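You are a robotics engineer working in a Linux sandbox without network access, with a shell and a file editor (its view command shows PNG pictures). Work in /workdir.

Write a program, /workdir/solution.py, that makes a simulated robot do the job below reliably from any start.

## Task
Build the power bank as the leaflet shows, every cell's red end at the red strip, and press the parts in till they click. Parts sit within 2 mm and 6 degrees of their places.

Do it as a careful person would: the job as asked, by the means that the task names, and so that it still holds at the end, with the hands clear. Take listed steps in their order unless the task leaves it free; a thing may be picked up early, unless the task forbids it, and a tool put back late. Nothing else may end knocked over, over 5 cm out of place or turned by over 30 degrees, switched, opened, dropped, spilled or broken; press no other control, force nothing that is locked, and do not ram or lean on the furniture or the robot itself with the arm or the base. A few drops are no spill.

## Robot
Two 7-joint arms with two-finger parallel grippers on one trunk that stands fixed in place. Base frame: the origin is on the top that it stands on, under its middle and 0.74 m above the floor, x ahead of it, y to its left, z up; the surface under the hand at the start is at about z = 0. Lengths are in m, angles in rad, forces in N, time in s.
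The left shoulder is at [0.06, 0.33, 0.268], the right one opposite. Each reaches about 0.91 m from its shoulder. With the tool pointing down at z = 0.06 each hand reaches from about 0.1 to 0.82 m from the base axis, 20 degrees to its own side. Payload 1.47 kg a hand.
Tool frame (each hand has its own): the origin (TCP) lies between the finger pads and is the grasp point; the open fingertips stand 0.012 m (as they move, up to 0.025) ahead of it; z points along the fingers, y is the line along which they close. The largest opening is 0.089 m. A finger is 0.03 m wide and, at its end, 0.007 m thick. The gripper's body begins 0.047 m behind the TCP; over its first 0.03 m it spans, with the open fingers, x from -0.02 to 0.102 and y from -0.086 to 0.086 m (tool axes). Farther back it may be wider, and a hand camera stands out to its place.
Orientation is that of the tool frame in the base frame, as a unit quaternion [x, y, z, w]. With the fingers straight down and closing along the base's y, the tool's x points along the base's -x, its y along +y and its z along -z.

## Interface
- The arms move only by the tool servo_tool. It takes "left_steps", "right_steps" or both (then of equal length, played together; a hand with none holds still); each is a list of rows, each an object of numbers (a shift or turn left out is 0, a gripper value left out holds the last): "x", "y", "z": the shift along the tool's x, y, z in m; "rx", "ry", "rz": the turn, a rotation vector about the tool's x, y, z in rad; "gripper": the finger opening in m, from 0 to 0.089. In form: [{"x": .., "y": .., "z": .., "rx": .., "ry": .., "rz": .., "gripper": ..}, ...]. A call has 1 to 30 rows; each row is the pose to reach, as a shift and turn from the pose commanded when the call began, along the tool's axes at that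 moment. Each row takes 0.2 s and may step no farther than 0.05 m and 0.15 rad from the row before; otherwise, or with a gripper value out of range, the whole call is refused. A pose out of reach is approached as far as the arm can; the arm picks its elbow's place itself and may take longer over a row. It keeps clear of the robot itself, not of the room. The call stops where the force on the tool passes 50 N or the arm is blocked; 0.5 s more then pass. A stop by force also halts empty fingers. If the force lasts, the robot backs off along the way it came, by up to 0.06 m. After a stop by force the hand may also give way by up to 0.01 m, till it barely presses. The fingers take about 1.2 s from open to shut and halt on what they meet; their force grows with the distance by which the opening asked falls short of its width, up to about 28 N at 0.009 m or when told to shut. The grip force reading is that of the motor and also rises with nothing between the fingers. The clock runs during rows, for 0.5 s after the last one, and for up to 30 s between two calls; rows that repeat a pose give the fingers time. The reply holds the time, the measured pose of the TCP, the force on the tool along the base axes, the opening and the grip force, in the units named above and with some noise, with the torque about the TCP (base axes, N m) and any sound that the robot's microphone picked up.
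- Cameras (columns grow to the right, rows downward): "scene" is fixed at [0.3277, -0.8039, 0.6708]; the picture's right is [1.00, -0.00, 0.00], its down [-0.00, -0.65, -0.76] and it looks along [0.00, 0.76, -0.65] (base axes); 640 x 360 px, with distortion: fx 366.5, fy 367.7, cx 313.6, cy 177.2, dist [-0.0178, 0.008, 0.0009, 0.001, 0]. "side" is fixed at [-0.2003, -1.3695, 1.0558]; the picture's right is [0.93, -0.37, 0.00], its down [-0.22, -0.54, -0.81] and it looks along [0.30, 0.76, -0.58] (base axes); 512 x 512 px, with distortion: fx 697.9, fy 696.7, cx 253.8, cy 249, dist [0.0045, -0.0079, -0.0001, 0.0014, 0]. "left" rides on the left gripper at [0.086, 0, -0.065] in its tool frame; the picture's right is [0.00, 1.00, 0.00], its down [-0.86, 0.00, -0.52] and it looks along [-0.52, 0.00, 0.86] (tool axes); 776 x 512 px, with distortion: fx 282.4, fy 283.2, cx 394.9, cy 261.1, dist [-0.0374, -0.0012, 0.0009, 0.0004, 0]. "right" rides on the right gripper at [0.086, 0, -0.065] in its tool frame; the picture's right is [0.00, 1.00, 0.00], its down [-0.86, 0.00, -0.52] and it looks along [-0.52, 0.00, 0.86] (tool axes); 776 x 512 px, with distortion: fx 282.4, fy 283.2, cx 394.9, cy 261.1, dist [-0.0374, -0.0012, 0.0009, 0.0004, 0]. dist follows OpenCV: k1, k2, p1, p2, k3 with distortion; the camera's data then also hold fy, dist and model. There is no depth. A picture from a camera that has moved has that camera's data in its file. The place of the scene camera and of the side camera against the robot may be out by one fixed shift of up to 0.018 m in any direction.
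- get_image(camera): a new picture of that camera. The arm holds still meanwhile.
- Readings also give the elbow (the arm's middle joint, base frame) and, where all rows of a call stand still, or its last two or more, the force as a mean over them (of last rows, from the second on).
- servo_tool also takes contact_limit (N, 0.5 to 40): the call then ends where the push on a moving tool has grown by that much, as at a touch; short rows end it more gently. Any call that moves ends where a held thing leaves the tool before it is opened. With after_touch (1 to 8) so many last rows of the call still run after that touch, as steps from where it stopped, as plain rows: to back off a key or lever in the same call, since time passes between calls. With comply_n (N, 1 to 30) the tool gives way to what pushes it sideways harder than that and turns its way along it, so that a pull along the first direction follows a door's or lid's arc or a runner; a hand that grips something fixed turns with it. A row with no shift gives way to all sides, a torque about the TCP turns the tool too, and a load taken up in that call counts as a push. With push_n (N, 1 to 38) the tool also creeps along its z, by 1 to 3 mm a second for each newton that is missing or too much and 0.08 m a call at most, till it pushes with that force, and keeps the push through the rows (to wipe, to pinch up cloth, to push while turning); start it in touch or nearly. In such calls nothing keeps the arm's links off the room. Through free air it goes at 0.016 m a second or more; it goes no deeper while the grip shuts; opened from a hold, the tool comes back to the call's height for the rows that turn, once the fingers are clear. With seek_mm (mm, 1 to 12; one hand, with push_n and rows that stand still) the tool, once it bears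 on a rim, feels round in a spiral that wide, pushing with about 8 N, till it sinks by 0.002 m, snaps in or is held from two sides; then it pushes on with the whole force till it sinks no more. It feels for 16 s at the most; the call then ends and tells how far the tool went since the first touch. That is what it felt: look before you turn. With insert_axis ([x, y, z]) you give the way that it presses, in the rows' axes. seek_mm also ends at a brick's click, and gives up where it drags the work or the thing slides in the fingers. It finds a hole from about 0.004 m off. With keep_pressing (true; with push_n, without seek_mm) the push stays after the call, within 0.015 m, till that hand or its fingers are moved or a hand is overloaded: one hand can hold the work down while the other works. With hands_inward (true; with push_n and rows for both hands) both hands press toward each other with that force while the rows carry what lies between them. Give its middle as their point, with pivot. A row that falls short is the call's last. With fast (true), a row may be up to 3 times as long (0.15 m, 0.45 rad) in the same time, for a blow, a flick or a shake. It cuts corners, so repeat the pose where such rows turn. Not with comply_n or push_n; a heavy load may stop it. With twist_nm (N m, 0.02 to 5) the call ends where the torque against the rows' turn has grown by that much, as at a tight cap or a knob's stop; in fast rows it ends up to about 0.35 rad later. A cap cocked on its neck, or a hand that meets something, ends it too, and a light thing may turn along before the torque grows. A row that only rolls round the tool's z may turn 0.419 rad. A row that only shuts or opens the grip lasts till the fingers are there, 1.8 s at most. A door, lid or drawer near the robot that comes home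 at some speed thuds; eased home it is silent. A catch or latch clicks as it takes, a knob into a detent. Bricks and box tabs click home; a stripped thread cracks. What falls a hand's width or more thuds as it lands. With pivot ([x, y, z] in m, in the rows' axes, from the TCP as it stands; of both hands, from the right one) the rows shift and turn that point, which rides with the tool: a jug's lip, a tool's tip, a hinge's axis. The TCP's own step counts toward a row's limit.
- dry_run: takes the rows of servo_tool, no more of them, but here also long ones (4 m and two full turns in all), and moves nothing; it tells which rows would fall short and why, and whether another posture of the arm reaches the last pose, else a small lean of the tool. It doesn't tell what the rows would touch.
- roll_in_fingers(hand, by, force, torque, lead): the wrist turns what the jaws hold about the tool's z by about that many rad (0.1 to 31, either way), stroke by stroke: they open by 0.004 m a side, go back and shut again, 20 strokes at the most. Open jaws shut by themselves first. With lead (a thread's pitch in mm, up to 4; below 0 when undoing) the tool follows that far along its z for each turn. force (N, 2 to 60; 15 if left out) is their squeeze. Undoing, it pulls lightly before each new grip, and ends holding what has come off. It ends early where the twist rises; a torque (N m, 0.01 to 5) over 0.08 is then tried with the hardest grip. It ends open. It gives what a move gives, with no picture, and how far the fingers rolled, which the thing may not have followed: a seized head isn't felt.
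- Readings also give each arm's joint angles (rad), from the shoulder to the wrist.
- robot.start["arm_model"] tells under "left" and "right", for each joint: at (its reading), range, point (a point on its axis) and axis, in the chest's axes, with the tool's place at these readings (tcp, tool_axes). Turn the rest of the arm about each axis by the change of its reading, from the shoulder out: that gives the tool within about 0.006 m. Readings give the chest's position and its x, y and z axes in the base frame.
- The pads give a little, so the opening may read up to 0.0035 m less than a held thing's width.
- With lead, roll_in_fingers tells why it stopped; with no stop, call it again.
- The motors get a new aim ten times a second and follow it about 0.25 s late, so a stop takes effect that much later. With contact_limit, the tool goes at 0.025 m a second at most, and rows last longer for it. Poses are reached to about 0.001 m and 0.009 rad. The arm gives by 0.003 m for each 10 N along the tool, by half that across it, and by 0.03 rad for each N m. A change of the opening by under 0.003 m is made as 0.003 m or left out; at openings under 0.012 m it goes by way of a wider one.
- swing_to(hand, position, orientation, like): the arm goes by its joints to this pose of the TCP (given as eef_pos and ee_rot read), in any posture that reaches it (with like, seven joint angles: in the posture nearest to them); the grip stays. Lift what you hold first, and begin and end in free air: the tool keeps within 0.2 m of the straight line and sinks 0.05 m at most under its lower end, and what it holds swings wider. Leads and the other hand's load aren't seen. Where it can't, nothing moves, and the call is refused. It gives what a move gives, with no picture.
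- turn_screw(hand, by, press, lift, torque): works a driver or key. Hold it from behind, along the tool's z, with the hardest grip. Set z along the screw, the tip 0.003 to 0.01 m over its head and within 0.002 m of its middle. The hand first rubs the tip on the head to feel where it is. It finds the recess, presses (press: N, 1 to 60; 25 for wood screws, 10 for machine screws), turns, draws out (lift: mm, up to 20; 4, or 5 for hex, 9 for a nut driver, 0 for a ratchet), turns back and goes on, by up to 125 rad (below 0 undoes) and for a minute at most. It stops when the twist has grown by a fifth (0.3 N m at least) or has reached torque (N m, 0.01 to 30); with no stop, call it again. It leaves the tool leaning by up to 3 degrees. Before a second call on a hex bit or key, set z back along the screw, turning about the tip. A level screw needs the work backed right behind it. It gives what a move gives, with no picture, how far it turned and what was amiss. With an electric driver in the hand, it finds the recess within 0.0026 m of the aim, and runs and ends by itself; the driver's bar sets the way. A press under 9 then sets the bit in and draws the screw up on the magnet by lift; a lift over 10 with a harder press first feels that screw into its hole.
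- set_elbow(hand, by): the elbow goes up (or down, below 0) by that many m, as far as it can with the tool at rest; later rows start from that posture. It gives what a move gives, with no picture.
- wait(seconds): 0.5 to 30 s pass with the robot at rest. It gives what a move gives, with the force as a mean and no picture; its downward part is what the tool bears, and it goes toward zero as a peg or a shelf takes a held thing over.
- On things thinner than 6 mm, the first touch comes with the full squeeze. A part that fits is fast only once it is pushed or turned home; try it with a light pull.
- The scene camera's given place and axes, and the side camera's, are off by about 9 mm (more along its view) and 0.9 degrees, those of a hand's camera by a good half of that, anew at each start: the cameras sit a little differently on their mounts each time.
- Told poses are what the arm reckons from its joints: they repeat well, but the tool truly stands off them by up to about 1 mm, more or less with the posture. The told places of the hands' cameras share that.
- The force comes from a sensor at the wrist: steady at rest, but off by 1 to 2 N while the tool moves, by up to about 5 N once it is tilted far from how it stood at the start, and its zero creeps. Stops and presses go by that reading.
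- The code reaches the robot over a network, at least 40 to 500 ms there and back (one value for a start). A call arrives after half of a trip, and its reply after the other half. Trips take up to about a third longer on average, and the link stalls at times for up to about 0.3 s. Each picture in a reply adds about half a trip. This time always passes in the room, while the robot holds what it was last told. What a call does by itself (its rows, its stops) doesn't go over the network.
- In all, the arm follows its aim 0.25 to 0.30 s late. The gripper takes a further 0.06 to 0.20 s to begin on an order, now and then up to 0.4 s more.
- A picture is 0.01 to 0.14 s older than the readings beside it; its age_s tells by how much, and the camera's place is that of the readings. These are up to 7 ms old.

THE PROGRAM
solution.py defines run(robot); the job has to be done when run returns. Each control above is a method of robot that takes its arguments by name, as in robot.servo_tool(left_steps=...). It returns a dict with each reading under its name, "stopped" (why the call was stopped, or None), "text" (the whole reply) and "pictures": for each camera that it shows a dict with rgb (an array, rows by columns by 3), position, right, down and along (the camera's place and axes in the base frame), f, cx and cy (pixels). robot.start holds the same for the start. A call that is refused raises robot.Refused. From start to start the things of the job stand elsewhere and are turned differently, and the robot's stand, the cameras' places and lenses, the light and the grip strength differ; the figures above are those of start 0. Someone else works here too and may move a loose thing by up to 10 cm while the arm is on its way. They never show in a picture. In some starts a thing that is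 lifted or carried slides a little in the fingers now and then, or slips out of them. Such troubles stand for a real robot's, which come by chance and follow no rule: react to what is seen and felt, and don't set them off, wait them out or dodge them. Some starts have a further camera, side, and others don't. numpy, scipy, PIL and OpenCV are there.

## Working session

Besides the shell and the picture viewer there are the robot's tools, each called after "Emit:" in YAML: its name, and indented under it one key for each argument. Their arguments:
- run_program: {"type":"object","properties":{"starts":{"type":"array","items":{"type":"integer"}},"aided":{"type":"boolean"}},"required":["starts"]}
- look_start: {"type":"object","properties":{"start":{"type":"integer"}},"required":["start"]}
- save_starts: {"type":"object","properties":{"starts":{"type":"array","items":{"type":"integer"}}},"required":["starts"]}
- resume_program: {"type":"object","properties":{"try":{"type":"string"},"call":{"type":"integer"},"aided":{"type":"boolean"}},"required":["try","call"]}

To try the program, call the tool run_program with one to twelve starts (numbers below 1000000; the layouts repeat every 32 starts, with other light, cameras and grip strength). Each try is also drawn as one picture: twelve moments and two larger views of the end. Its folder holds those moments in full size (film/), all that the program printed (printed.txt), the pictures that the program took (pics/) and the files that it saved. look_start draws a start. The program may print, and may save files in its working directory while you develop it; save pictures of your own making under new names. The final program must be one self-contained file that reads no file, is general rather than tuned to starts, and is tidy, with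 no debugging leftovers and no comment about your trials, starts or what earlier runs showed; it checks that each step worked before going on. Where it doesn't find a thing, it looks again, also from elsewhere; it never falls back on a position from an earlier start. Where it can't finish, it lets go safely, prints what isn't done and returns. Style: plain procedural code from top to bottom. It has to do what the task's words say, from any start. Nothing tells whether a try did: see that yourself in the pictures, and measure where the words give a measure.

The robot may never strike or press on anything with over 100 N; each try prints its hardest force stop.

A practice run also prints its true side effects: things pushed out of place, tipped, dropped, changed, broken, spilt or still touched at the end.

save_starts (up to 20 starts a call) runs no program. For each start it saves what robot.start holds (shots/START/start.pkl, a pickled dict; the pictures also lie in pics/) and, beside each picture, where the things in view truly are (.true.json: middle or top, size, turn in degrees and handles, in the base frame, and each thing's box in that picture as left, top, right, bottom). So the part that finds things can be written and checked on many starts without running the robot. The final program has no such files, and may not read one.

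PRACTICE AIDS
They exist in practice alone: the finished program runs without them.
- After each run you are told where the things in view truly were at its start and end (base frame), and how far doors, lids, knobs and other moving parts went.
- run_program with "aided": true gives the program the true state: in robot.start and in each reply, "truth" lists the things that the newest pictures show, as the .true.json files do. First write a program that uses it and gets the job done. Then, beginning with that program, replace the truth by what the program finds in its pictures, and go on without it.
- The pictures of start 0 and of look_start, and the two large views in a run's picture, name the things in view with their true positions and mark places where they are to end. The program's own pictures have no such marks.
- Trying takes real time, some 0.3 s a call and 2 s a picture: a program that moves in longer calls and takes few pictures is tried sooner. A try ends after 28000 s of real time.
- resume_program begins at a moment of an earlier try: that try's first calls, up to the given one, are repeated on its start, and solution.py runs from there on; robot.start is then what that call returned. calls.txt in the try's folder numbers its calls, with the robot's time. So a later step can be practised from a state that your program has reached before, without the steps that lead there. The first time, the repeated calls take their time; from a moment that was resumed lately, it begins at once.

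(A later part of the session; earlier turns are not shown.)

```bash
cd /workdir && ls && cat mkf.sh mkd.sh && cat src/t_drop.py && diff -r src src_v9
```

```text
__pycache__
ba.py
ba2.py
ba3.py
ba7.pkl
body.py
cellpath.py
col.py
dr.sh
drops.pkl
e1.py
e2.py
e7.pkl
ed.py
faces.py
faces2.py
final_v9.py
geo.py
geo2.py
geo3.py
kin.py
kin0.py
kin2.py
lay.py
lib0.py
lib1.py
located.pkl
mk.sh
mkd.sh
mkdrops.py
mkf.sh
mkres.py
mont.py
mos.py
off.py
pics
pol.py
rect.py
rel.pkl
rel.py
res.sh
runs
sd.py
shots
show.py
slot.py
solution.py
src
src_v1
src_v2
src_v3
src_v4
src_v5
src_v6
src_v7
src_v8
src_v9
st.py
start0
sumr.sh
sw.py
t1.py
t10.py
t11.py
t12.py
t13.py
t14.py
t15.py
t16.py
t17.py
t2.py
t3.py
t4.py
t5.py
t6.py
t7.py
t8.py
t9.py
tf.py
tl.py
tla.sh
tp.py
tq.py
truth.py
undef.py
v
vis.py
#!/bin/bash
cd /workdir/src && cat a_head.py k_things.py b_arm.py c_see.py d_case.py e_fit.py e_loc.py f_look.py g_plan.py h_work.py | grep -v '^ *note[_a-z]*(' | python3 -c "
import sys,re
s=sys.stdin.read()
s=re.sub(r'\n+(# -{20,} .*)\n+',r'\n\n\n\1\n\n',s)
sys.stdout.write(s.rstrip()+'\n')" > ../solution.py && python3 -m py_compile ../solution.py && wc ../solution.py
#!/bin/bash
/workdir/mk.sh a_head.py k_things.py b_arm.py c_see.py d_case.py e_fit.py e_loc.py f_look.py g_plan.py h_work.py y_dbg.py "$@"
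class Cap(Exception): pass
_play=play;CAP=[2600]
def play(*a,**k):
    if world['reply']['clock']>CAP[0]: raise Cap()
    return _play(*a,**k)
_carry=carry;DROP=[0];RNG=[None];TILT=[0.3]
def carry(plan,goal):
    if not DROP[0]: return _carry(plan,goal)
    DROP[0]-=1;hand=plan['hand'];rng=RNG[0];name=plan['part'][0]
    rise(hand, carried_over(plan, world["aim"][hand])[2, 3], 0.02)
    way=way_to(hand,goal);u=rng.uniform(-.4,1.7);k=int(np.clip(u,0,1)*len(way));play(hand,way[:k])
    if name not in('cover','bar','cell') and rng.random()<TILT[0]:
        ax=np.array([1.,0,0]) if rng.random()<.8 else np.array([0,1.,0])
        move(hand,raised(world['aim'][hand],.01)@pose(turn=ax*rng.choice([-1,1])*rng.uniform(.3,.6)*(.3 if ax[1] and 'strip' in name else 1)))
    if name=='bar' and rng.random()<.3:
        move(hand,raised(world['aim'][hand],.05));move(hand,world['aim'][hand]@pose(turn=(rng.choice([-1,1])*rng.uniform(.9,1.2),0,0)))
    at=measured(hand);set_fingers(hand,plan['gap']+.01);rise(hand,.13);set_fingers(hand,0)
    move(hand,pointing_down(*world['aim'][hand][:3,3],yaw_of(world['aim'][hand])))
    world['last hold'][hand]=at;note('DROPPED',name,'u %.1f'%u,at[:3,3]*1000)
    return False
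ODDS={'red strip':.15,'white strip':.15,'board':.75,'display':.75,'plate':.3,'lens':.3,'key':.3,'cell':.12,'bar':.5,'cover':.8}
def droptest(robot):
    start_up(robot);find_case();find_loose_parts();secure_cells()
    rng=RNG[0]=np.random.default_rng(int(abs(world['case']['left'][0,3])*1e7)%100000)
    CAP[0]=3000;TILT[0]=.4
    for name,_ in STEPS:
        DROP[0]=int(rng.random()<ODDS.get(name,0))
        begin_step();seat=build_in(name)
        note('RESULT',name,seat is not None,'call',CALLS[0],'t%.0f'%world['reply']['clock'])
        if seat is None:
            print('Not done',name)
            for h in HANDS:
                if opening(h)<.07: set_fingers(h,.08)
        else: world['built'].append((name,seat));press_again()
    for h in HANDS: park(h)
_run=run
def run(robot):
    try: (droptest if robot.start.get('truth') else _run)(robot)
    except Cap: note('CAP');print('CAP')
diff -r src/e_loc.py src_v9/e_loc.py
205,213d204
< def settled(name, place):
<     """A flat part on the ground whose opposite edges seem about equally high is taken to lie level."""
<     half, up = np.array([*THINGS[name]["half size"], THINGS[name]["depth"] / 2]), place[2, :3]
<     if half.min() > 3 or abs(up[half.argmin()]) < 0.95 or box_corners(name, place)[:, 2].min() > 8 * MM:
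<         return place
<     level = np.where((np.abs(up) * half < 2) & (half > 3), 0, up)
<     return turned(name, place, pose(turn=np.cross(level / np.linalg.norm(level), up)))
< 
< 
diff -r src/f_look.py src_v9/f_look.py
116c116
<     place = way_round(name, settled(name, place), views, last)
---
>     place = way_round(name, place, views, last)
```

```bash
cd /workdir && cat src/f_look.py && sed -n 150,260p src/e_loc.py
```

```text
# ---------------------------------------------------------------- looking round

def survey(radius, height, twists=(0.0,)):
    """Views the table from an arc round each arm's foot; with the tool twisted, the camera looks outward."""
    views = []
    for hand, twist in itertools.product(sorted(HANDS, key=world["parked"].get), twists):
        for bearing in sorted((-1.1, -0.35, 0.4, 1.2), reverse=world["parked"][hand]):
            travel(hand, from_polar(hand, radius, bearing * OUTER_SIDE[hand], height, twist, lean_in=-0.1), 0.089)
            views.append(take_view(hand))
    world["survey"] = views


def view_from_above(hand, point, height, twist):
    radius, bearing = to_polar(hand, pointing_down(min(point[0], world["front"]), point[1], 0, 0), 0)[:2]
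    travel(hand, from_polar(hand, np.clip(radius, 0.26, 0.66), np.clip(bearing, -1.9, 1.9), height, twist), 0.089)
    return take_view(hand)


def look_at_case(hand, jig):
    """Views the case from all sides, which also calibrates this hand's camera; tells whether that worked."""
    sightings, case = [], None
    for twist, height, along in ((0, 0.2, 0), (-2.3, 0.13, 0), (-0.8, 0.11, 0), (0, 0.12, -0.07), (0, 0.12, 0.07),
                                 (0.8, 0.13, 0), (2.3, 0.11, 0)):
        view = view_from_above(hand, apply(jig, (along, 0, 0)), height, twist)
        if case is None:
            seen = find("jig", [view], jig[:2, 3], (0.03, 0.03), yaws=yaw_of(jig) + np.radians(np.arange(-6, 7)))
            guesses = [flat(*place[:2, 3], 0, yaw_of(place) + turn) for place in seen for turn in (0, np.pi)]
        else:
            guesses = [case]
        fits = [fit_case(view, fit_case(view, guess, 0.014)[0], 0.003) for guess in guesses]
        for place, numbers, pixels in sorted(fits, key=lambda fit: -len(fit[1]))[:1]:
            if len(numbers) >= 9:
                sightings.append((view, numbers, pixels))
                case = world["case"][hand] = world["mean case"][hand] = calibrate(hand, sightings, place)
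    note("case", hand, [len(s[1]) for s in sightings], None if case is None else np.r_[case[:2, 3] * 1000, np.degrees(yaw_of(case))])
    return len(sightings) >= 3


def find_case():
    for radius, height in ((0.33, 0.32), (0.30, 0.24)):
        survey(radius, height)
        world["table colour"] = {hand: table_colour([view for view in world["survey"] if view["hand"] == hand])
                                 for hand in HANDS}
        for jig in find("jig", world["survey"], (0.28, 0), (0.2, 0.5)):
            world["front"] = jig[0, 3] + 0.08
            if all([look_at_case(hand, jig) for hand in HANDS[::-1]]):
                world["jig"] = ("jig", raised(world["case"]["left"], jig[2, 3]))
                return True
    return False


def as_supplied(name, place, before):
    """Of a part that looks alike both ways round from above, takes the way that is nearer to the pose before."""
    against = np.cos(yaw_of(place) - yaw_of(before)) < 0
    return place @ flat(0, 0, 0, np.pi) if "alike" in THINGS[name] and against else place


def find_loose_parts(reach=0.25):
    world["loose"], jig = [], world["jig"][1]
    for name in filter(open_seats, THINGS):
        taken = [world["jig"]] + world["loose"] + [part for part in world["ruled out"] if part[0] == name]
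        found = find(name, world["survey"], (0.26, jig[1, 3]), (reach, 0.41 + reach), len(open_seats(name)), taken)
        world["loose"] += [(name, as_supplied(name, place, jig)) for place in found if to_leaflet(place[:3, 3]) > -0.1]


def look_closely(name, views, before):
    """Renews what is known of such parts round this pose, or else farther round; tells whether it saw one."""
    middle, known = before[:2, 3], world["loose"]
    for half in (0.035, 0.13):
        world["loose"] = [part for part in known
                          if part[0] != name or np.abs(part[1][:2, 3] - middle).max() > half - 0.005]
        count = max(len(open_seats(name)) - sum(other == name for other, _ in world["loose"]), 1)
        if name in world["put aside"] and name != "cell" and half < 0.1:
            places, heights = [before], [THINGS[name]["depth"]]
        else:
            places = find(name, views, middle, (half, half), count, [world["jig"]] + world["loose"])
            heights = THINGS[name]["heights"]
        fits = [fit_resting(name, views, place, heights) for place in places]
        note_close(name, half, fits)
        found = [(name, as_supplied(name, place, before)) for place, support in fits if support > 0.55]
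        world["loose"] += found
        if found:
            return True
    world["loose"] = known
    return False


def still_there(part, views):
    """Checks the place of a part that was seen all round, and mends it by a little."""
    name, place = part
    shifts = corners(range(-4, 5), range(-4, 5), [0]) * MM
    places = np.array([pose(shift) @ place for shift in shifts])
    rated = likeness_of(name, views, 1)(places) - 40 * np.linalg.norm(shifts, axis=1)
    note("  still there", shifts[rated.argmax()] * 1000, "%.2f" % rated.max())
    place[:] = places[rated.argmax()]
    return rated.max() > 0.55 * THINGS[name]["least likeness"]


def look_round(name, before, lenience=0.0):
    """Views a place from four sides and searches it for a part that lies any way up; tells whether it found one."""
    thing, near, least = THINGS[name], before, THINGS[name]["least likeness"] - lenience
    last = world["last place"].setdefault(name, before)
    for _ in range(3):
        out = {hand: near[:2, 3] - SHOULDER[hand] for hand in HANDS}
        hand = min(HANDS, key=lambda hand: abs(np.linalg.norm(out[hand]) - 0.4) + 0.1 * world["parked"][hand])
        bearing = np.arctan2(out[hand][1], out[hand][0])
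        views = [view_from_above(hand, apply(flat(*near[:3, 3], bearing + twist), (0.04, 0, 0)), 0.12, twist)
                 for twist in (-2.3, -0.8, 0.8, 2.3)]
        place, likeness = locate(name, views, near, 0.16)
        note_located(name, place, likeness)
        if likeness < least - 0.1:
            return False
        if np.linalg.norm(place[:2, 3] - near[:2, 3]) < 0.06:
            break
        near = place
    place = way_round(name, settled(name, place), views, last)
    fine, support = fit_upright(name, views, place)
    if support > (0.6 if distance(fine, place) < 0.008 else 0.75):
        place = way_round(name, fine, views, last, ALIKE_TURNS[:min(thing.get("alike", 1), 2)])
    if likeness < least and support < 0.75:
        return False
    world["located"], world["unmeasured"] = (name, place), thing.get("alike") == 8
    world["loose"].append(world["located"])
    return True


def searches(name):
    """Looks again, pausing at each find: over the table from new places, round where the part was, in the case."""
    before = world["last place"].get(name, world["jig"][1])
    rounds = ((0.33, 0.32, [0.0], 0.25), (0.30, 0.22, [0.0], 0.28), (0.36, 0.28, [0.0, 2.4], 0.48))
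    for number, (radius, height, twists, reach) in enumerate(rounds):
        survey(radius, height, twists)
        for _ in range(2):
            find_loose_parts(reach)
            yield True
        spots = [pose(0.1 * number * np.array([np.cos(turn), np.sin(turn), 0])) @ before for turn in (0, 2.1, -2.1)]
        for spot in spots[:3 if number else 1] + [world["jig"][1]]:
            if look_round(name, spot, 0.03 * number * (name != "cell")):
                yield True


def on_brink(place):
    """Whether a cell has the blue mat on one side and the bare table on the other."""
    shares = []
    for side in (-1, 1):
        ground = grid(place @ pose((side * 0.016, 0, -0.01)), (0.004, 0.024), 0.002)
        mat, table = paint_maps(world["survey"], ground, ["blue", "white"]).mean((1, 2))
        shares.append(mat / (mat + table + 0.02))
    return abs(shares[0] - shares[1]) > 0.7
        best = np.argsort(-scores)[:keep]
        places, scores = places[best], scores[best]
        for _ in range(rounds):
            change = random.standard_t(3, (keep * brood, 6)) * step * (random.random((keep * brood, 6)) < 0.5)
            turns = Rotation.from_rotvec(change[:, 3:] / levers)
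            shifts = change[:, :3] * np.maximum(np.divide(size, 25), 1) + centre - turns.apply(centre)
            tried = np.repeat(places, brood, 0) @ many_poses(shifts * MM, turns)
            rated = rate(tried).reshape(keep, brood)
            better = rated.max(1) > scores
            places[better] = tried.reshape(keep, brood, 4, 4)[np.arange(keep), rated.argmax(1)][better]
            scores = np.maximum(scores, rated.max(1))
    return places[scores.argmax()], scores.max()


def locate(name, views, near, half):
    """Searches round a pose for a part that may lie any way up; gives its best pose and how good that is."""
    random, doubt = np.random.default_rng(len(views)), doubt_of(name, near)
    coarse, fine = likeness_of(name, views, 1), likeness_of(name, views, 0.6)
    way = lambda poses: 0.5 * np.linalg.norm(poses[..., :2, 3] - near[:2, 3], axis=-1)
    stages, found = ((800, 2, 5, 3), (200, 4, 10, 2.5), (40, 12, 12, 1.5), (6, 50, 10, 0.7)), []
    for paint, _, _ in (THINGS[name]["body"][0], THINGS[name]["body"][-1]):
        guesses = np.r_[first_guesses(name, views, near, half, paint, 8000, random), [near] * 10]
        found.append(improve(name, guesses, lambda poses: coarse(poses) - doubt(poses) - way(poses), stages, random))
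    place, score = max(found, key=lambda one: one[1])
    stages = ((8, 40, 12, 0.7), (2, 100, 10, 0.3))
    finer, _ = improve(name, np.array([place] * 8), lambda poses: fine(poses) - doubt(poses), stages, random)
    return finer, score + way(place)


def roughness(views, place, side):
    """How rough this side of a strip looks along its middle; 1 is between plain and set with contacts, or unseen."""
    face = place @ pose((0, side * 2 * MM, -8.5 * MM), (-side * np.pi / 2, 0, 0))
    points, found = grid(face, (0.075, 0.004), 0.5 * MM), [(0.3, 1.0)]
    for view in views:
        eye, pixels = apply(inverse(face), camera_of(view)[:3, 3]), project(view, points)
        clear = sample(unhidden(view, 0.006), pixels) > 0.99
        logs = np.log(sample(colours_of(view), pixels).mean(-1) + 0.1)
        if clear.mean() > 0.5:
            found.append((eye[2] / np.linalg.norm(eye), np.abs(logs - cv2.blur(logs, (15, 1)))[clear].mean() / 0.02))
    return max(found)[1]


def way_round(name, place, views, before, turns=None):
    """Of the poses that look alike: an upright one, or else the one that is least turned from the pose before."""
    thing = THINGS[name]
    if name == "cell":
        return place @ pose(turn=(0, np.arctan2(place[2, 0], place[2, 2]), 0))

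    def doubt(other):
        rough = np.clip(roughness(views, other, thing["contacts"]), 0.6, 2) if "contacts" in thing else 0
        return 4 * (other[2, 2] < 0.8) + np.linalg.norm(turn_of(inverse(before) @ other)) - 4 * rough

    return min((turned(name, place, turn) for turn in turns or ALIKE_TURNS[:thing.get("alike", 1)]), key=doubt)


def settled(name, place):
    """A flat part on the ground whose opposite edges seem about equally high is taken to lie level."""
    half, up = np.array([*THINGS[name]["half size"], THINGS[name]["depth"] / 2]), place[2, :3]
    if half.min() > 3 or abs(up[half.argmin()]) < 0.95 or box_corners(name, place)[:, 2].min() > 8 * MM:
        return place
    level = np.where((np.abs(up) * half < 2) & (half > 3), 0, up)
    return turned(name, place, pose(turn=np.cross(level / np.linalg.norm(level), up)))


def fit_upright(name, views, place):
    """Fits the rims of a part that is about upright; if it stands in a slot, it seemed higher than it is."""
    thing = THINGS[name]
    thin, long = np.argsort(thing["half size"])
    if not upright(place, 0.5 if thing["half size"][thin] < 3 else 0.07):
        return place, 0.0
    unrolled = place @ pose(turn=np.eye(3)[long] * np.arctan2(place[2, thin], place[2, 2]) * (long - thin))
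    lever = thing["half size"][long]
    search, doubt = np.array([[6 * MM, 6 * MM, 0, 0, 0, 3 / lever], [6 * MM, 6 * MM, 1.5 * MM, 1e-4, 1e-4, 0.2]])
    search[long], doubt[3 + thin] = max(lever / 5, 6) * MM, 0.015
    guesses = [raised(unrolled, -depth * MM) for depth in range(-2, int(thing["depth"]), 3)]
    fine, support = best_fit(name, views, guesses, search, doubt)
    note_close(name, 0, [(fine, support)])
    return flat(*fine[:3, 3], yaw_of(fine)) if upright(fine, 1.5 / lever) else fine, support
```

```bash
cd /workdir && cat src/h_work.py
```

```text
# ---------------------------------------------------------------- handling a part

def holding(plan):
    width = plan["hold"]["width"]
    return width - 1.5 * MM < opening(plan["hand"]) < width + np.clip(width / 2, 2 * MM, 3 * MM)


def carried_over(plan, tool):
    """The pose above this one at which the held part clears the things on the table."""
    return raised(tool, CARRY_HEIGHT - box_corners(plan["part"][0], tool @ plan["held"])[:, 2].min())


def carry(plan, goal):
    """Takes the held part to a pose above the things; tells whether it arrived there."""
    hand = plan["hand"]
    if not (rise(hand, carried_over(plan, world["aim"][hand])[2, 3], 0.02) and holding(plan)):
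        return False
    return play(hand, way_to(hand, goal)) and holding(plan)


def sight_case(plan, view, least_marks, held=()):
    """Renews the case's place from this picture, as the arm's own errors change with its pose."""
    hand, clear = plan["hand"], unhidden(view)
    case = world["mean case"][hand]
    for name, place in [*held] + [(name, case @ seat) for name, seat in world["built"] if name in ("cell", "bar")]:
        blot(clear, view, box_corners(name, place))
    seen, numbers, _ = fit_case(view, case, 0.002, clear)
    note_case(plan, seen, numbers)
    if len(numbers) >= least_marks and distance(seen, case) < 3.5 * MM and abs(yaw_of(inverse(case) @ seen)) < 0.007:
        world["case"][hand] = flat(*seen[:2, 3], 0, yaw_of(seen))


def look_at_seat(plan):
    """Views the case with the hand turned as it will be at the seat, and with its camera over the marks in the bays."""
    hand, over = plan["hand"], carried_over(plan, plan["seated"])
    case = world["case"][hand] = world["mean case"][hand]
    beyond = max(apply(inverse(case) @ over, (0.086, 0, 0))[0] - 0.06, 0)
    spots = [spot for spot in (pose(-beyond * case[:3, 0]) @ over, over) if suits(hand, spot, plan["posture"])]
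    if any(travel(hand, spot, 0.089, plan["posture"]) for spot in spots):
        sight_case(plan, take_view(hand), 3)
        world["sighted"][hand] = (plan["posture"], plan["seated"])
    else:
        world["refused"].append((hand, plan["posture"], plan["seated"]))


def look_at_part(plan):
    """Brings the hand over the part and looks at it, from two places unless it was seen all round just now."""
    hand, hover, (name, place) = plan["hand"], plan["hover"], plan["part"]
    asides = [hover @ pose(shift) for shift in ((-0.07, 0, 0), (0, 0.06, 0), (0, -0.06, 0))]
    asides = [aside for aside in asides if awkwardness(hand, aside, 0.02) < 0.25 + awkwardness(hand, hover, 0.02)
              and suits(hand, aside, plan["posture"])]
    located, views = plan["part"] is world["located"], []
    for spot in [hover] if located else asides[:1] + [hover]:
        arrived = travel(hand, spot, max(plan["gap"], 0.06), plan["posture"])
        if arrived:
            views.append(take_view(hand))
    if not arrived:
        world["refused"].append((hand, plan["posture"], plan["tool"]))
        return False
    if still_there(plan["part"], views) if located else look_closely(name, views, place):
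        return True
    forget(plan["part"])
    if not look_round(name, place):
        world["ruled out"].append(plan["part"])
    return False


def approach(plan):
    """The way down to the grasp, and its last part; on a thin part that goes on till the fingers feel the ground."""
    beyond = plan["hold"]["thin"] * (0.003 if from_above(plan["hold"]) else 0.006)
    near, close, end = (plan["tool"] @ pose((0, 0, ahead)) for ahead in (-0.045, -0.004, beyond))
    return straight(world["aim"][plan["hand"]], near, 0.02), straight(near, close, 0.005) + straight(close, end, 0.0015)


def lifted(plan, tool):
    return hover_over(plan["hand"], carried_over(plan, tool), 0)


def within_reach(plan):
    """Tries the way to the part, up again and on to the seat without moving; keeps in mind what is out of reach."""
    hand, tool = plan["hand"], plan["tool"]
    way = sum(approach(plan), []) + [raised(tool, 0.02), lifted(plan, tool)]
    checks = [(way, tool), (way + way_to(hand, carried_over(plan, plan["seated"]), way[-1]), plan["seated"])]
    for poses, goal in checks[:1 + plan["direct"]]:
        if not can_reach(hand, poses):
            note("  no reach", "seat" * (goal is not tool))
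            world["refused"].append((hand, plan["posture"], goal))
            return False
    return True


def prepare(name, seat):
    """Chooses a part and a grasp, checks both on the spot and leaves the hand over it; gives that plan, or None."""
    searching, plan, seen, looks = searches(name), None, False, 0
    for _ in range(100):
        plan = choose_grasp(name, seat, plan, max(looks / 2, 1))
        note_plan(name, plan)
        if plan is None:
            seen = False
            if next(searching, False):
                continue
            return None
        hand, posture = plan["hand"], plan["posture"]
        sighted_in, sighted = world["sighted"].get(hand, (None, None))
        if plan["direct"] and name != "cell" and (sighted_in != posture or distance(sighted, plan["seated"]) > 0.04):
            look_at_seat(plan)
        elif not seen or distance(plan["hover"], world["aim"][hand]) > 0.035 or posture != world["posture"][hand]:
            seen = look_at_part(plan)
            looks = seen * (looks + 1)
        elif within_reach(plan):
            return plan
        else:
            looks = 0
    return None


def close_on(plan):
    """Moves the open fingers in and shuts them on the part; tells whether they hold it."""
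    hand, tool, hold = plan["hand"], plan["tool"], plan["hold"]
    down, last = approach(plan)
    set_fingers(hand, plan["gap"])
    arrived = play(hand, down)
    touched = arrived and not play(hand, last, contact_limit=4)
    if arrived and hold["thin"] and not touched:
        move(hand, tool @ pose((0, 0, 0 if from_above(hold) else 0.003)))
    short = apply(inverse(measured(hand)), tool[:3, 3])
    note("  short", short * 1000, touched)
    shut = np.linalg.norm(np.r_[short[:2], max(short[2], 0)]) < 2.5 * MM
    if shut:
        if touched:
            move(hand, measured(hand) @ pose((0, 0, tip_reach(plan["gap"]) - tip_reach(hold["width"]))))
        set_fingers(hand, 0)
        off = apply(inverse(measured(hand)), tool[:3, 3]) * (1, 0, not (touched and hold["thin"]))
        plan["held"] = pose(off) @ plan["held"]
    if shut and holding(plan):
        return True
    note("  MISSED op %.1f" % (opening(hand) / MM))
    world["missed"].append(tool)
    if opening(hand) < 1.5 * MM and short[2] < MM:
        world["empty"].append(apply(tool, (0, 0, 0.022)))
    let_go(plan)
    return False


def drag_clear(plan):
    """Sets the shut fingers on a part that they can't get round, and slides it to where there is more room."""
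    hand, tool, shift = plan["hand"], place_to_press(plan), way_out(plan["part"])
    if not move(hand, raised(tool, 0.06), 0.02):
        return
    set_fingers(hand, 0)
    move(hand, raised(tool, 0.02), 0.01)
    free = force_on(hand)
    move(hand, raised(tool, -np.ptp(box_corners(*plan["part"])[:, 2]) - 3 * MM), 0.002, contact_limit=3)
    start = world["aim"][hand]
    note("  drag", shift * 1000, "touch %.1f" % ((start[2, 3] - tool[2, 3]) / MM))
    for spot in straight(start, pose(shift) @ start, 0.003) if start[2, 3] < tool[2, 3] + 3 * MM else ():
        here = raised(spot, world["aim"][hand][2, 3] - spot[2, 3])
        if not play(hand, [here], push_n=5) or np.linalg.norm((force_on(hand) - free)[:2]) > 10:
            break
    give_way(hand, free, 4)
    rise(hand, tool[2, 3] + 0.02, 0.006)


def let_go(plan, gap=None):
    hand = plan["hand"]
    set_fingers(hand, gap or plan["gap"])
    move(hand, world["aim"][hand] @ pose((0, 0, -0.035)), 0.008)


def only_measured(plan):
    """The lens and the key are only 1 mm longer than high: after a fall the fingers tell which way they lie."""
    name, width, place = plan["part"][0], plan["hold"]["width"], measured(plan["hand"]) @ plan["held"]
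    if not world["unmeasured"] or width < 18 * MM:
        return False
    world["unmeasured"] = False
    note("  measured", "%.2f" % (opening(plan["hand"]) / MM), "for", width)
    if (opening(plan["hand"]) > 19.45 * MM) != (width > 19.5 * MM):
        place = way_round(name, place, [], world["last place"][name], ALIKE_TURNS[4:])
    elif not upright(place):
        return False
    world["located"] = (name, place)
    world["loose"].append(world["located"])
    let_go(plan)
    return True


def lift(plan):
    hand, start = plan["hand"], world["aim"][plan["hand"]]
    move(hand, raised(start, 0.03), 0.006)
    clear = holding(plan) and measured(hand)[2, 3] > start[2, 3] + 0.015
    return clear and move(hand, lifted(plan, start), 0.015) and holding(plan)


def hand_over(plan):
    """Passes a part that lay on its side or back to the other hand, which takes its top; tells whether that worked."""
    giver, taker, second = plan["hand"], other_hand(plan["hand"]), plan["hold"]["second"][1]
    if second is None or plan["posture"]:
        return False
    if world["posture"][taker]:
        change_posture(taker, 0)
        world["parked"][taker] = False
        park(taker)
    behind = pose((0, 0, -0.07))
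    meeting = next((tools for tools in meeting_poses(plan, second)[:12] if can_reach(giver, arc(giver, tools[0]))
                    and can_reach(taker, arc(taker, tools[1] @ behind) + [tools[1]])), None)
    note("  meeting", meeting and [to_polar(h, t, 0) for h, t in zip((giver, taker), meeting)])
    if meeting is None or not (rise(giver, meeting[0][2, 3] + 0.03, 0.02) and carry(plan, meeting[0])):
        return False
    grasp = second["grasp"] @ pose((0, 0, 0.003 * (plan["part"][0] == "bar")))
    tool = measured(giver) @ plan["held"] @ grasp
    taking = dict(plan, hand=taker, posture=0, hold=dict(second, thin=False), tool=tool, held=inverse(grasp),
                  gap=second["width"] + 2 * FINGER_PLAY)
    world["parked"][taker] = False
    taken = play(taker, arc(taker, tool @ behind), taking["gap"]) and holding(plan) and close_on(taking)
    note_handover(plan, taking, taken)
    if taken:
        let_go(plan)
        plan.update(taking)
    leaving = other_hand(plan["hand"])
    move(leaving, world["aim"][leaving] @ behind, 0.02)
    park(leaving)
    return taken and holding(plan)


def check_hold(plan):
    """From one picture over the seat: how the part lies in the fingers, and where the case stands."""
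    hand, name, view = plan["hand"], plan["part"][0], take_view(plan["hand"])
    tool, guess = view["tool"], view["tool"] @ plan["held"]
    if name == "cell":
        along_top = apply(guess, grid(flat(0, 0, 6, 0), (4, 30), 2) * MM)
        reds = share_of("red", sample(colours_of(view), project(view, along_top)))
        if reds[:4].mean() > reds[-4:].mean() + 0.3:
            note("  reversed cell")
            plan["held"] = plan["held"] @ flat(0, 0, 0, np.pi)
            return False
    pitch = 1e-5 if name == "cell" else 0.015
    lengthwise = 1.5 if plan["part"] is world["located"] else 0.4 if THINGS[name]["half size"][0] > 80 else 0.9
    search = [5 * MM, 0, 3 * MM, 0, 3 * pitch, 0]
    doubt = np.array([lengthwise * MM, 0.4 * MM, 1.5 * MM, 0.003, pitch, 0.005])
    place, support = fit_edges(name, [view], guess, tool @ pose((0, 0, 0.022)), search, doubt, 0)
    note_held(plan, inverse(tool) @ place, support)
    slid = np.linalg.norm(place[:3, 3] - guess[:3, 3]) > 2 * MM
    if support > (0.85 if slid and name != "cover" else 0.7):
        # The fingers centre the part; where it seems to lie aside, the camera does.
        plan["held"] = inverse(tool) @ place
        world["mount"][hand][0] -= plan["held"][1, 3] * (name not in ("cell", "cover"))
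        plan["held"][1, 3] = 0
    sight_case(plan, view, 3 if name == "cell" else 8, [(name, guess)])
    return True


def push(hand, forces):
    """Pushes harder and harder till the part clicks."""
    for force in forces:
        if not world["clicks"]:
            play(hand, [world["aim"][hand]] * 3, push_n=force)
            note("  push", force, world["clicks"], "%.1f" % (measured(hand)[2, 3] / MM))


def work_in(plan, goal, free):
    """Lowers the part gently; where it meets a rim, wiggles it under a light push. Gives how far it stays too high."""
    hand, axes = plan["hand"], world["case"][plan["hand"]][:3, :2]
    proud = lambda: measured(hand)[2, 3] - goal[2, 3] - THINGS[plan["part"][0]].get("slack", 1.2) * MM
    move(hand, goal, 0.002, contact_limit=3)
    note_in(plan, goal)
    for lengthwise, across in ((1.5, -2.8), (-1.5, 2.8), (2.5, -2.8), (-2.5, 2.8), (3.5, -2.8), (-3.5, 2.8)):
        if proud() < 0 or not holding(plan):
            break
        shifts = [(lengthwise * np.sin(phase), across * np.sin(4 * phase)) for phase in np.arange(1, 11) * np.pi / 10]
        play(hand, [pose(axes @ shift * MM) @ world["aim"][hand] for shift in shifts], push_n=3.5)
        note_in(plan, goal)
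        give_way(hand, free, 2.5)
    return proud()


def put_in(plan, seat):
    """Takes the held part to its seat, lowers it and lets go; tells whether it went in."""
    hand, name, hold = plan["hand"], plan["part"][0], plan["hold"]
    note_seat(plan, seat)
    for offset in (0, 3, -3):
        over = carried_over(plan, world["case"][hand] @ seat @ inverse(plan["held"]))
        if not (carry(plan, over) and check_hold(plan)):
            return False
        tipped = seat @ pose(turn=(0, THINGS[name].get("dip", 0), 0))
        seated = world["case"][hand] @ tipped @ inverse(plan["held"]) @ pose((offset * MM, 0, 0))
        goal = raised(seated, max(hold["rim"] * MM - lowest_fingertip(seated, hold["width"]), 0.5 * MM))
        entry = raised(seated, (40 + THINGS[name]["depth"]) * MM - seat[2, 3])
        entry = raised(entry, max(goal[2, 3] + 4 * MM - entry[2, 3], 0))
        if not (move(hand, entry, 0.015) and holding(plan)):
            break
        free = force_on(hand)
        proud = work_in(plan, goal, free)
        if not holding(plan):
            break
        if hold["rim"] == 0 and proud < 1.5 * MM:
            push(hand, (16,) if proud < 0 else (16, 24))
        is_in = proud < 0 or world["clicks"] > 0
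        if is_in:
            set_fingers(hand, hold["width"] + (0.0045 if name in ("board", "display") else 0.01))
        for _ in range(3):
            give_way(hand, free, 1.2)
        rise(hand, entry[2, 3] + 0.012 * is_in, 0.008 if is_in else 0.003)
        if is_in:
            return True
    return False


def set_down(plan, spots):
    """Sets the held part down at the first of these poses that the arm reaches; tells whether it did."""
    hand = plan["hand"]
    goals = [spot @ inverse(plan["held"]) for spot in spots]
    goal = next((goal for goal in goals if can_reach(hand, way_to(hand, carried_over(plan, goal)) + [goal])), None)
    note("  set down", goal if goal is None else goal[:3, 3] * 1000)
    if goal is None or not carry(plan, carried_over(plan, goal)):
        return False
    if not (move(hand, raised(goal, 0.035), 0.015) and holding(plan)):
        return False
    if move(hand, raised(goal, 0.007), 0.004, contact_limit=3):
        move(hand, raised(goal, -0.006), 0.001, contact_limit=2)
    placed = holding(plan)
    let_go(plan)
    return placed


def press_home(hand, name, seat):
    """Feels with shut fingers whether the part is down in its seat, and presses it till it clicks."""
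    thing = THINGS[name]
    on_part = (thing.get("grip shift", 0) * MM, 0, thing.get("peak", 0) * MM + tip_reach(0))
    top = apply(world["case"][hand] @ seat, on_part)
    heading = yaw_of(world["case"][hand]) + (ALONG_Y if name in ("cell", "plate") else ALONG_X)
    tool = min((pointing_down(*top, heading + flip) for flip in (0, np.pi)),
               key=lambda tool: awkwardness(hand, tool) + distance(tool, world["aim"][hand]))
    above = raised(tool, 0.035)
    if not (travel(hand, above) or travel(hand, above, posture=0)):
        return False
    set_fingers(hand, 0)
    move(hand, raised(tool, 0.012), 0.015)
    touched = not move(hand, raised(tool, -0.005), 0.002, contact_limit=3)
    proud = measured(hand)[2, 3] - tool[2, 3]
    note("  press", name, touched, "proud %.1f" % (proud / MM))
    if touched and proud < 4 * MM:
        push(hand, (14, 22, 30) if thing.get("clicks") else (10,))
    flush = touched and abs(measured(hand)[2, 3] - tool[2, 3]) < 3.5 * MM and abs(proud) < 2.5 * MM
    move(hand, raised(tool, max(TRAVEL_HEIGHT - tool[2, 3], 0.04)), 0.02)
    note_after(hand, name, seat)
    return world["clicks"] > 0 if thing.get("clicks") else flush


# ---------------------------------------------------------------- the job

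def seat_under(name, place):
    """The open seat in which the part lies, the right way round; or None."""
    for seat in open_seats(name):
        off = inverse(world["case"]["left"] @ seat) @ place
        if np.abs(off[:2, 3]).max() < 3 * MM and off[2, 3] < 5 * MM and off[1, 1] > 0.99 and off[2, 2] > 0.99:
            return seat
    return None


def lower_and_open(hand):
    """If the fingers still hold something, lowers it till it rests on what is below, and lets go."""
    if gripping(hand):
        move(hand, raised(world["aim"][hand], -world["aim"][hand][2, 3]), 0.003, contact_limit=3)
        set_fingers(hand, min(opening(hand) + 2 * FINGER_PLAY, 0.089))
        move(hand, world["aim"][hand] @ pose((0, 0, -0.035)), 0.008)


def put_aside(plan):
    """Sets down what is between the fingers, if it can on the table and upright; tells whether it stands so."""
    hand, standing, jig = plan["hand"], holding(plan) and from_above(plan["hold"]), world["jig"][1]
    if not holding(plan):
        plan.update(hold=dict(plan["hold"], width=opening(hand)))
    plan["gap"] = min(opening(hand) + 2 * FINGER_PLAY, 0.089)
    handy = lambda tool: awkwardness(hand, tool, 0.08) + 3 * np.linalg.norm(tool[:2, 3] - jig[:2, 3])
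    attitude = jig if from_above(plan["hold"]) else plan["part"][1]
    placed = set_down(plan, free_spots(plan, attitude, ["white"], handy)[:40:4])
    if holding(plan):
        world["refused"].append((hand, plan["posture"], plan["tool"]))
        near = lambda tool: 60 * distance(tool, world["aim"][hand])
        nearby = free_spots(plan, measured(hand) @ plan["held"], ["white", "blue"], near)
        set_down(plan, nearby[:12] + [plan["part"][1]])
    lower_and_open(hand)
    return placed and standing


def take_to_seat(plan, seat):
    """Takes the gripped part into its seat and presses it home, or else puts it aside; tells how that ended."""
    if lift(plan) and (from_above(plan["hold"]) or hand_over(plan)) and plan["direct"] and put_in(plan, seat):
        return "home" if world["clicks"] or press_home(plan["hand"], plan["part"][0], seat) else "loose"
    return "aside" if opening(plan["hand"]) > 1.5 * MM and put_aside(plan) else "loose"


def find_again(name, hand, before):
    """Looks for a part that is not where it should be; gives the seat if it lies in one and can be pressed home."""
    note("  look round LOST", before[:3, 3] * 1000)
    seat = seat_under(*world["located"]) if look_round(name, before) else None
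    if seat is not None and (world["clicks"] or press_home(hand, name, seat)):
        forget(world["located"])
        return seat
    if seat is not None and name == "bar":
        # Its two faces look alike, but it only clicks the right way up.
        world["located"][1][:] = turned(name, world["located"][1], pose(turn=(np.pi, 0, 0)))
    return None


def begin_step(only_aside=False):
    world.update({"only aside": only_aside, "clicks": 0, "unmeasured": False, "last place": {}})
    world.update({key: [] for key in ("refused", "missed", "empty", "ruled out")})


def build_in(name):
    """Puts such a part into an open seat and presses it home; gives that seat, or None if it is not built in."""
    misses, dragged = 0, False
    for _ in range(ATTEMPTS):
        seat = open_seats(name)[0]
        plan = prepare(name, seat)
        if plan is None:
            return None
        part, before, outcome = plan["part"], plan["part"][1], "loose"
        fallen = part is world["located"]
        if "holder" in THINGS[name] and not fallen:
            world["holders"].setdefault(name, flat(*before[:2, 3], 0, yaw_of(before)))
        dragged = misses > 1 or (fallen and plan["room"] < -1 and not dragged)
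        if dragged:
            drag_clear(plan)
        forget(part)
        gripped = not dragged and close_on(plan)
        misses = 0 if dragged or gripped else misses + 1
        if gripped:
            if only_measured(plan):
                continue
            outcome = take_to_seat(plan, seat)
            before = world["last place"][name] = world["last hold"][plan["hand"]] @ plan["held"]
        if outcome == "home":
            return seat
        rise(plan["hand"], TRAVEL_HEIGHT)
        if outcome == "aside":
            note("  placed", before[:3, 3] * 1000)
            world["put aside"].append(name)
            world["refused"] = []
            world["loose"].append((name, flat(*before[:2, 3], THINGS[name]["depth"] * MM, yaw_of(before))))
            if world["only aside"]:
                return None
        elif (seat := find_again(name, plan["hand"], before)) is not None:
            return seat
    return None


def press_again():
    """Presses the parts built in so far, the last first, till all that were heard to pop out have clicked again."""
    for name, seat in world["built"][::-1]:
        if world["popped"] and THINGS[name].get("clicks"):
            world["clicks"] = 0
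            clicked = press_home(min(HANDS, key=world["parked"].get), name, seat)
            world["popped"] -= clicked


def secure_cells():
    """Sets any cell that lies on the very edge of a mat down on the bare table, as a nudge would roll it away."""
    for part in [part for part in world["loose"] if part[0] == "cell" and on_brink(part[1])]:
        begin_step(only_aside=True)
        forget(part)
        if not look_round(*part):
            world["loose"].append(part)
        elif world["located"][1][2, 3] > (CELL_RADIUS + 2) * MM:
            build_in("cell")
        world["located"] = None


def build():
    if find_case():
        find_loose_parts()
        secure_cells()
        for name, _ in STEPS:
            begin_step()
            seat = build_in(name)
            if seat is None:
                return
            world["built"].append((name, seat))
            press_again()


def run(robot):
    start_up(robot)
    try:
        build()
    except robot.Refused as refusal:
        print("The robot refused a move:", refusal)
    for hand in HANDS:
        lower_and_open(hand)
        park(hand)
    missing = [name for name, _ in STEPS[len(world["built"]):]]
    if missing:
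        print("Not done, these parts are not built in:", ", ".join(missing))
    if world["popped"]:
        print("Not done: a part popped out of its seat and did not click again.")
```

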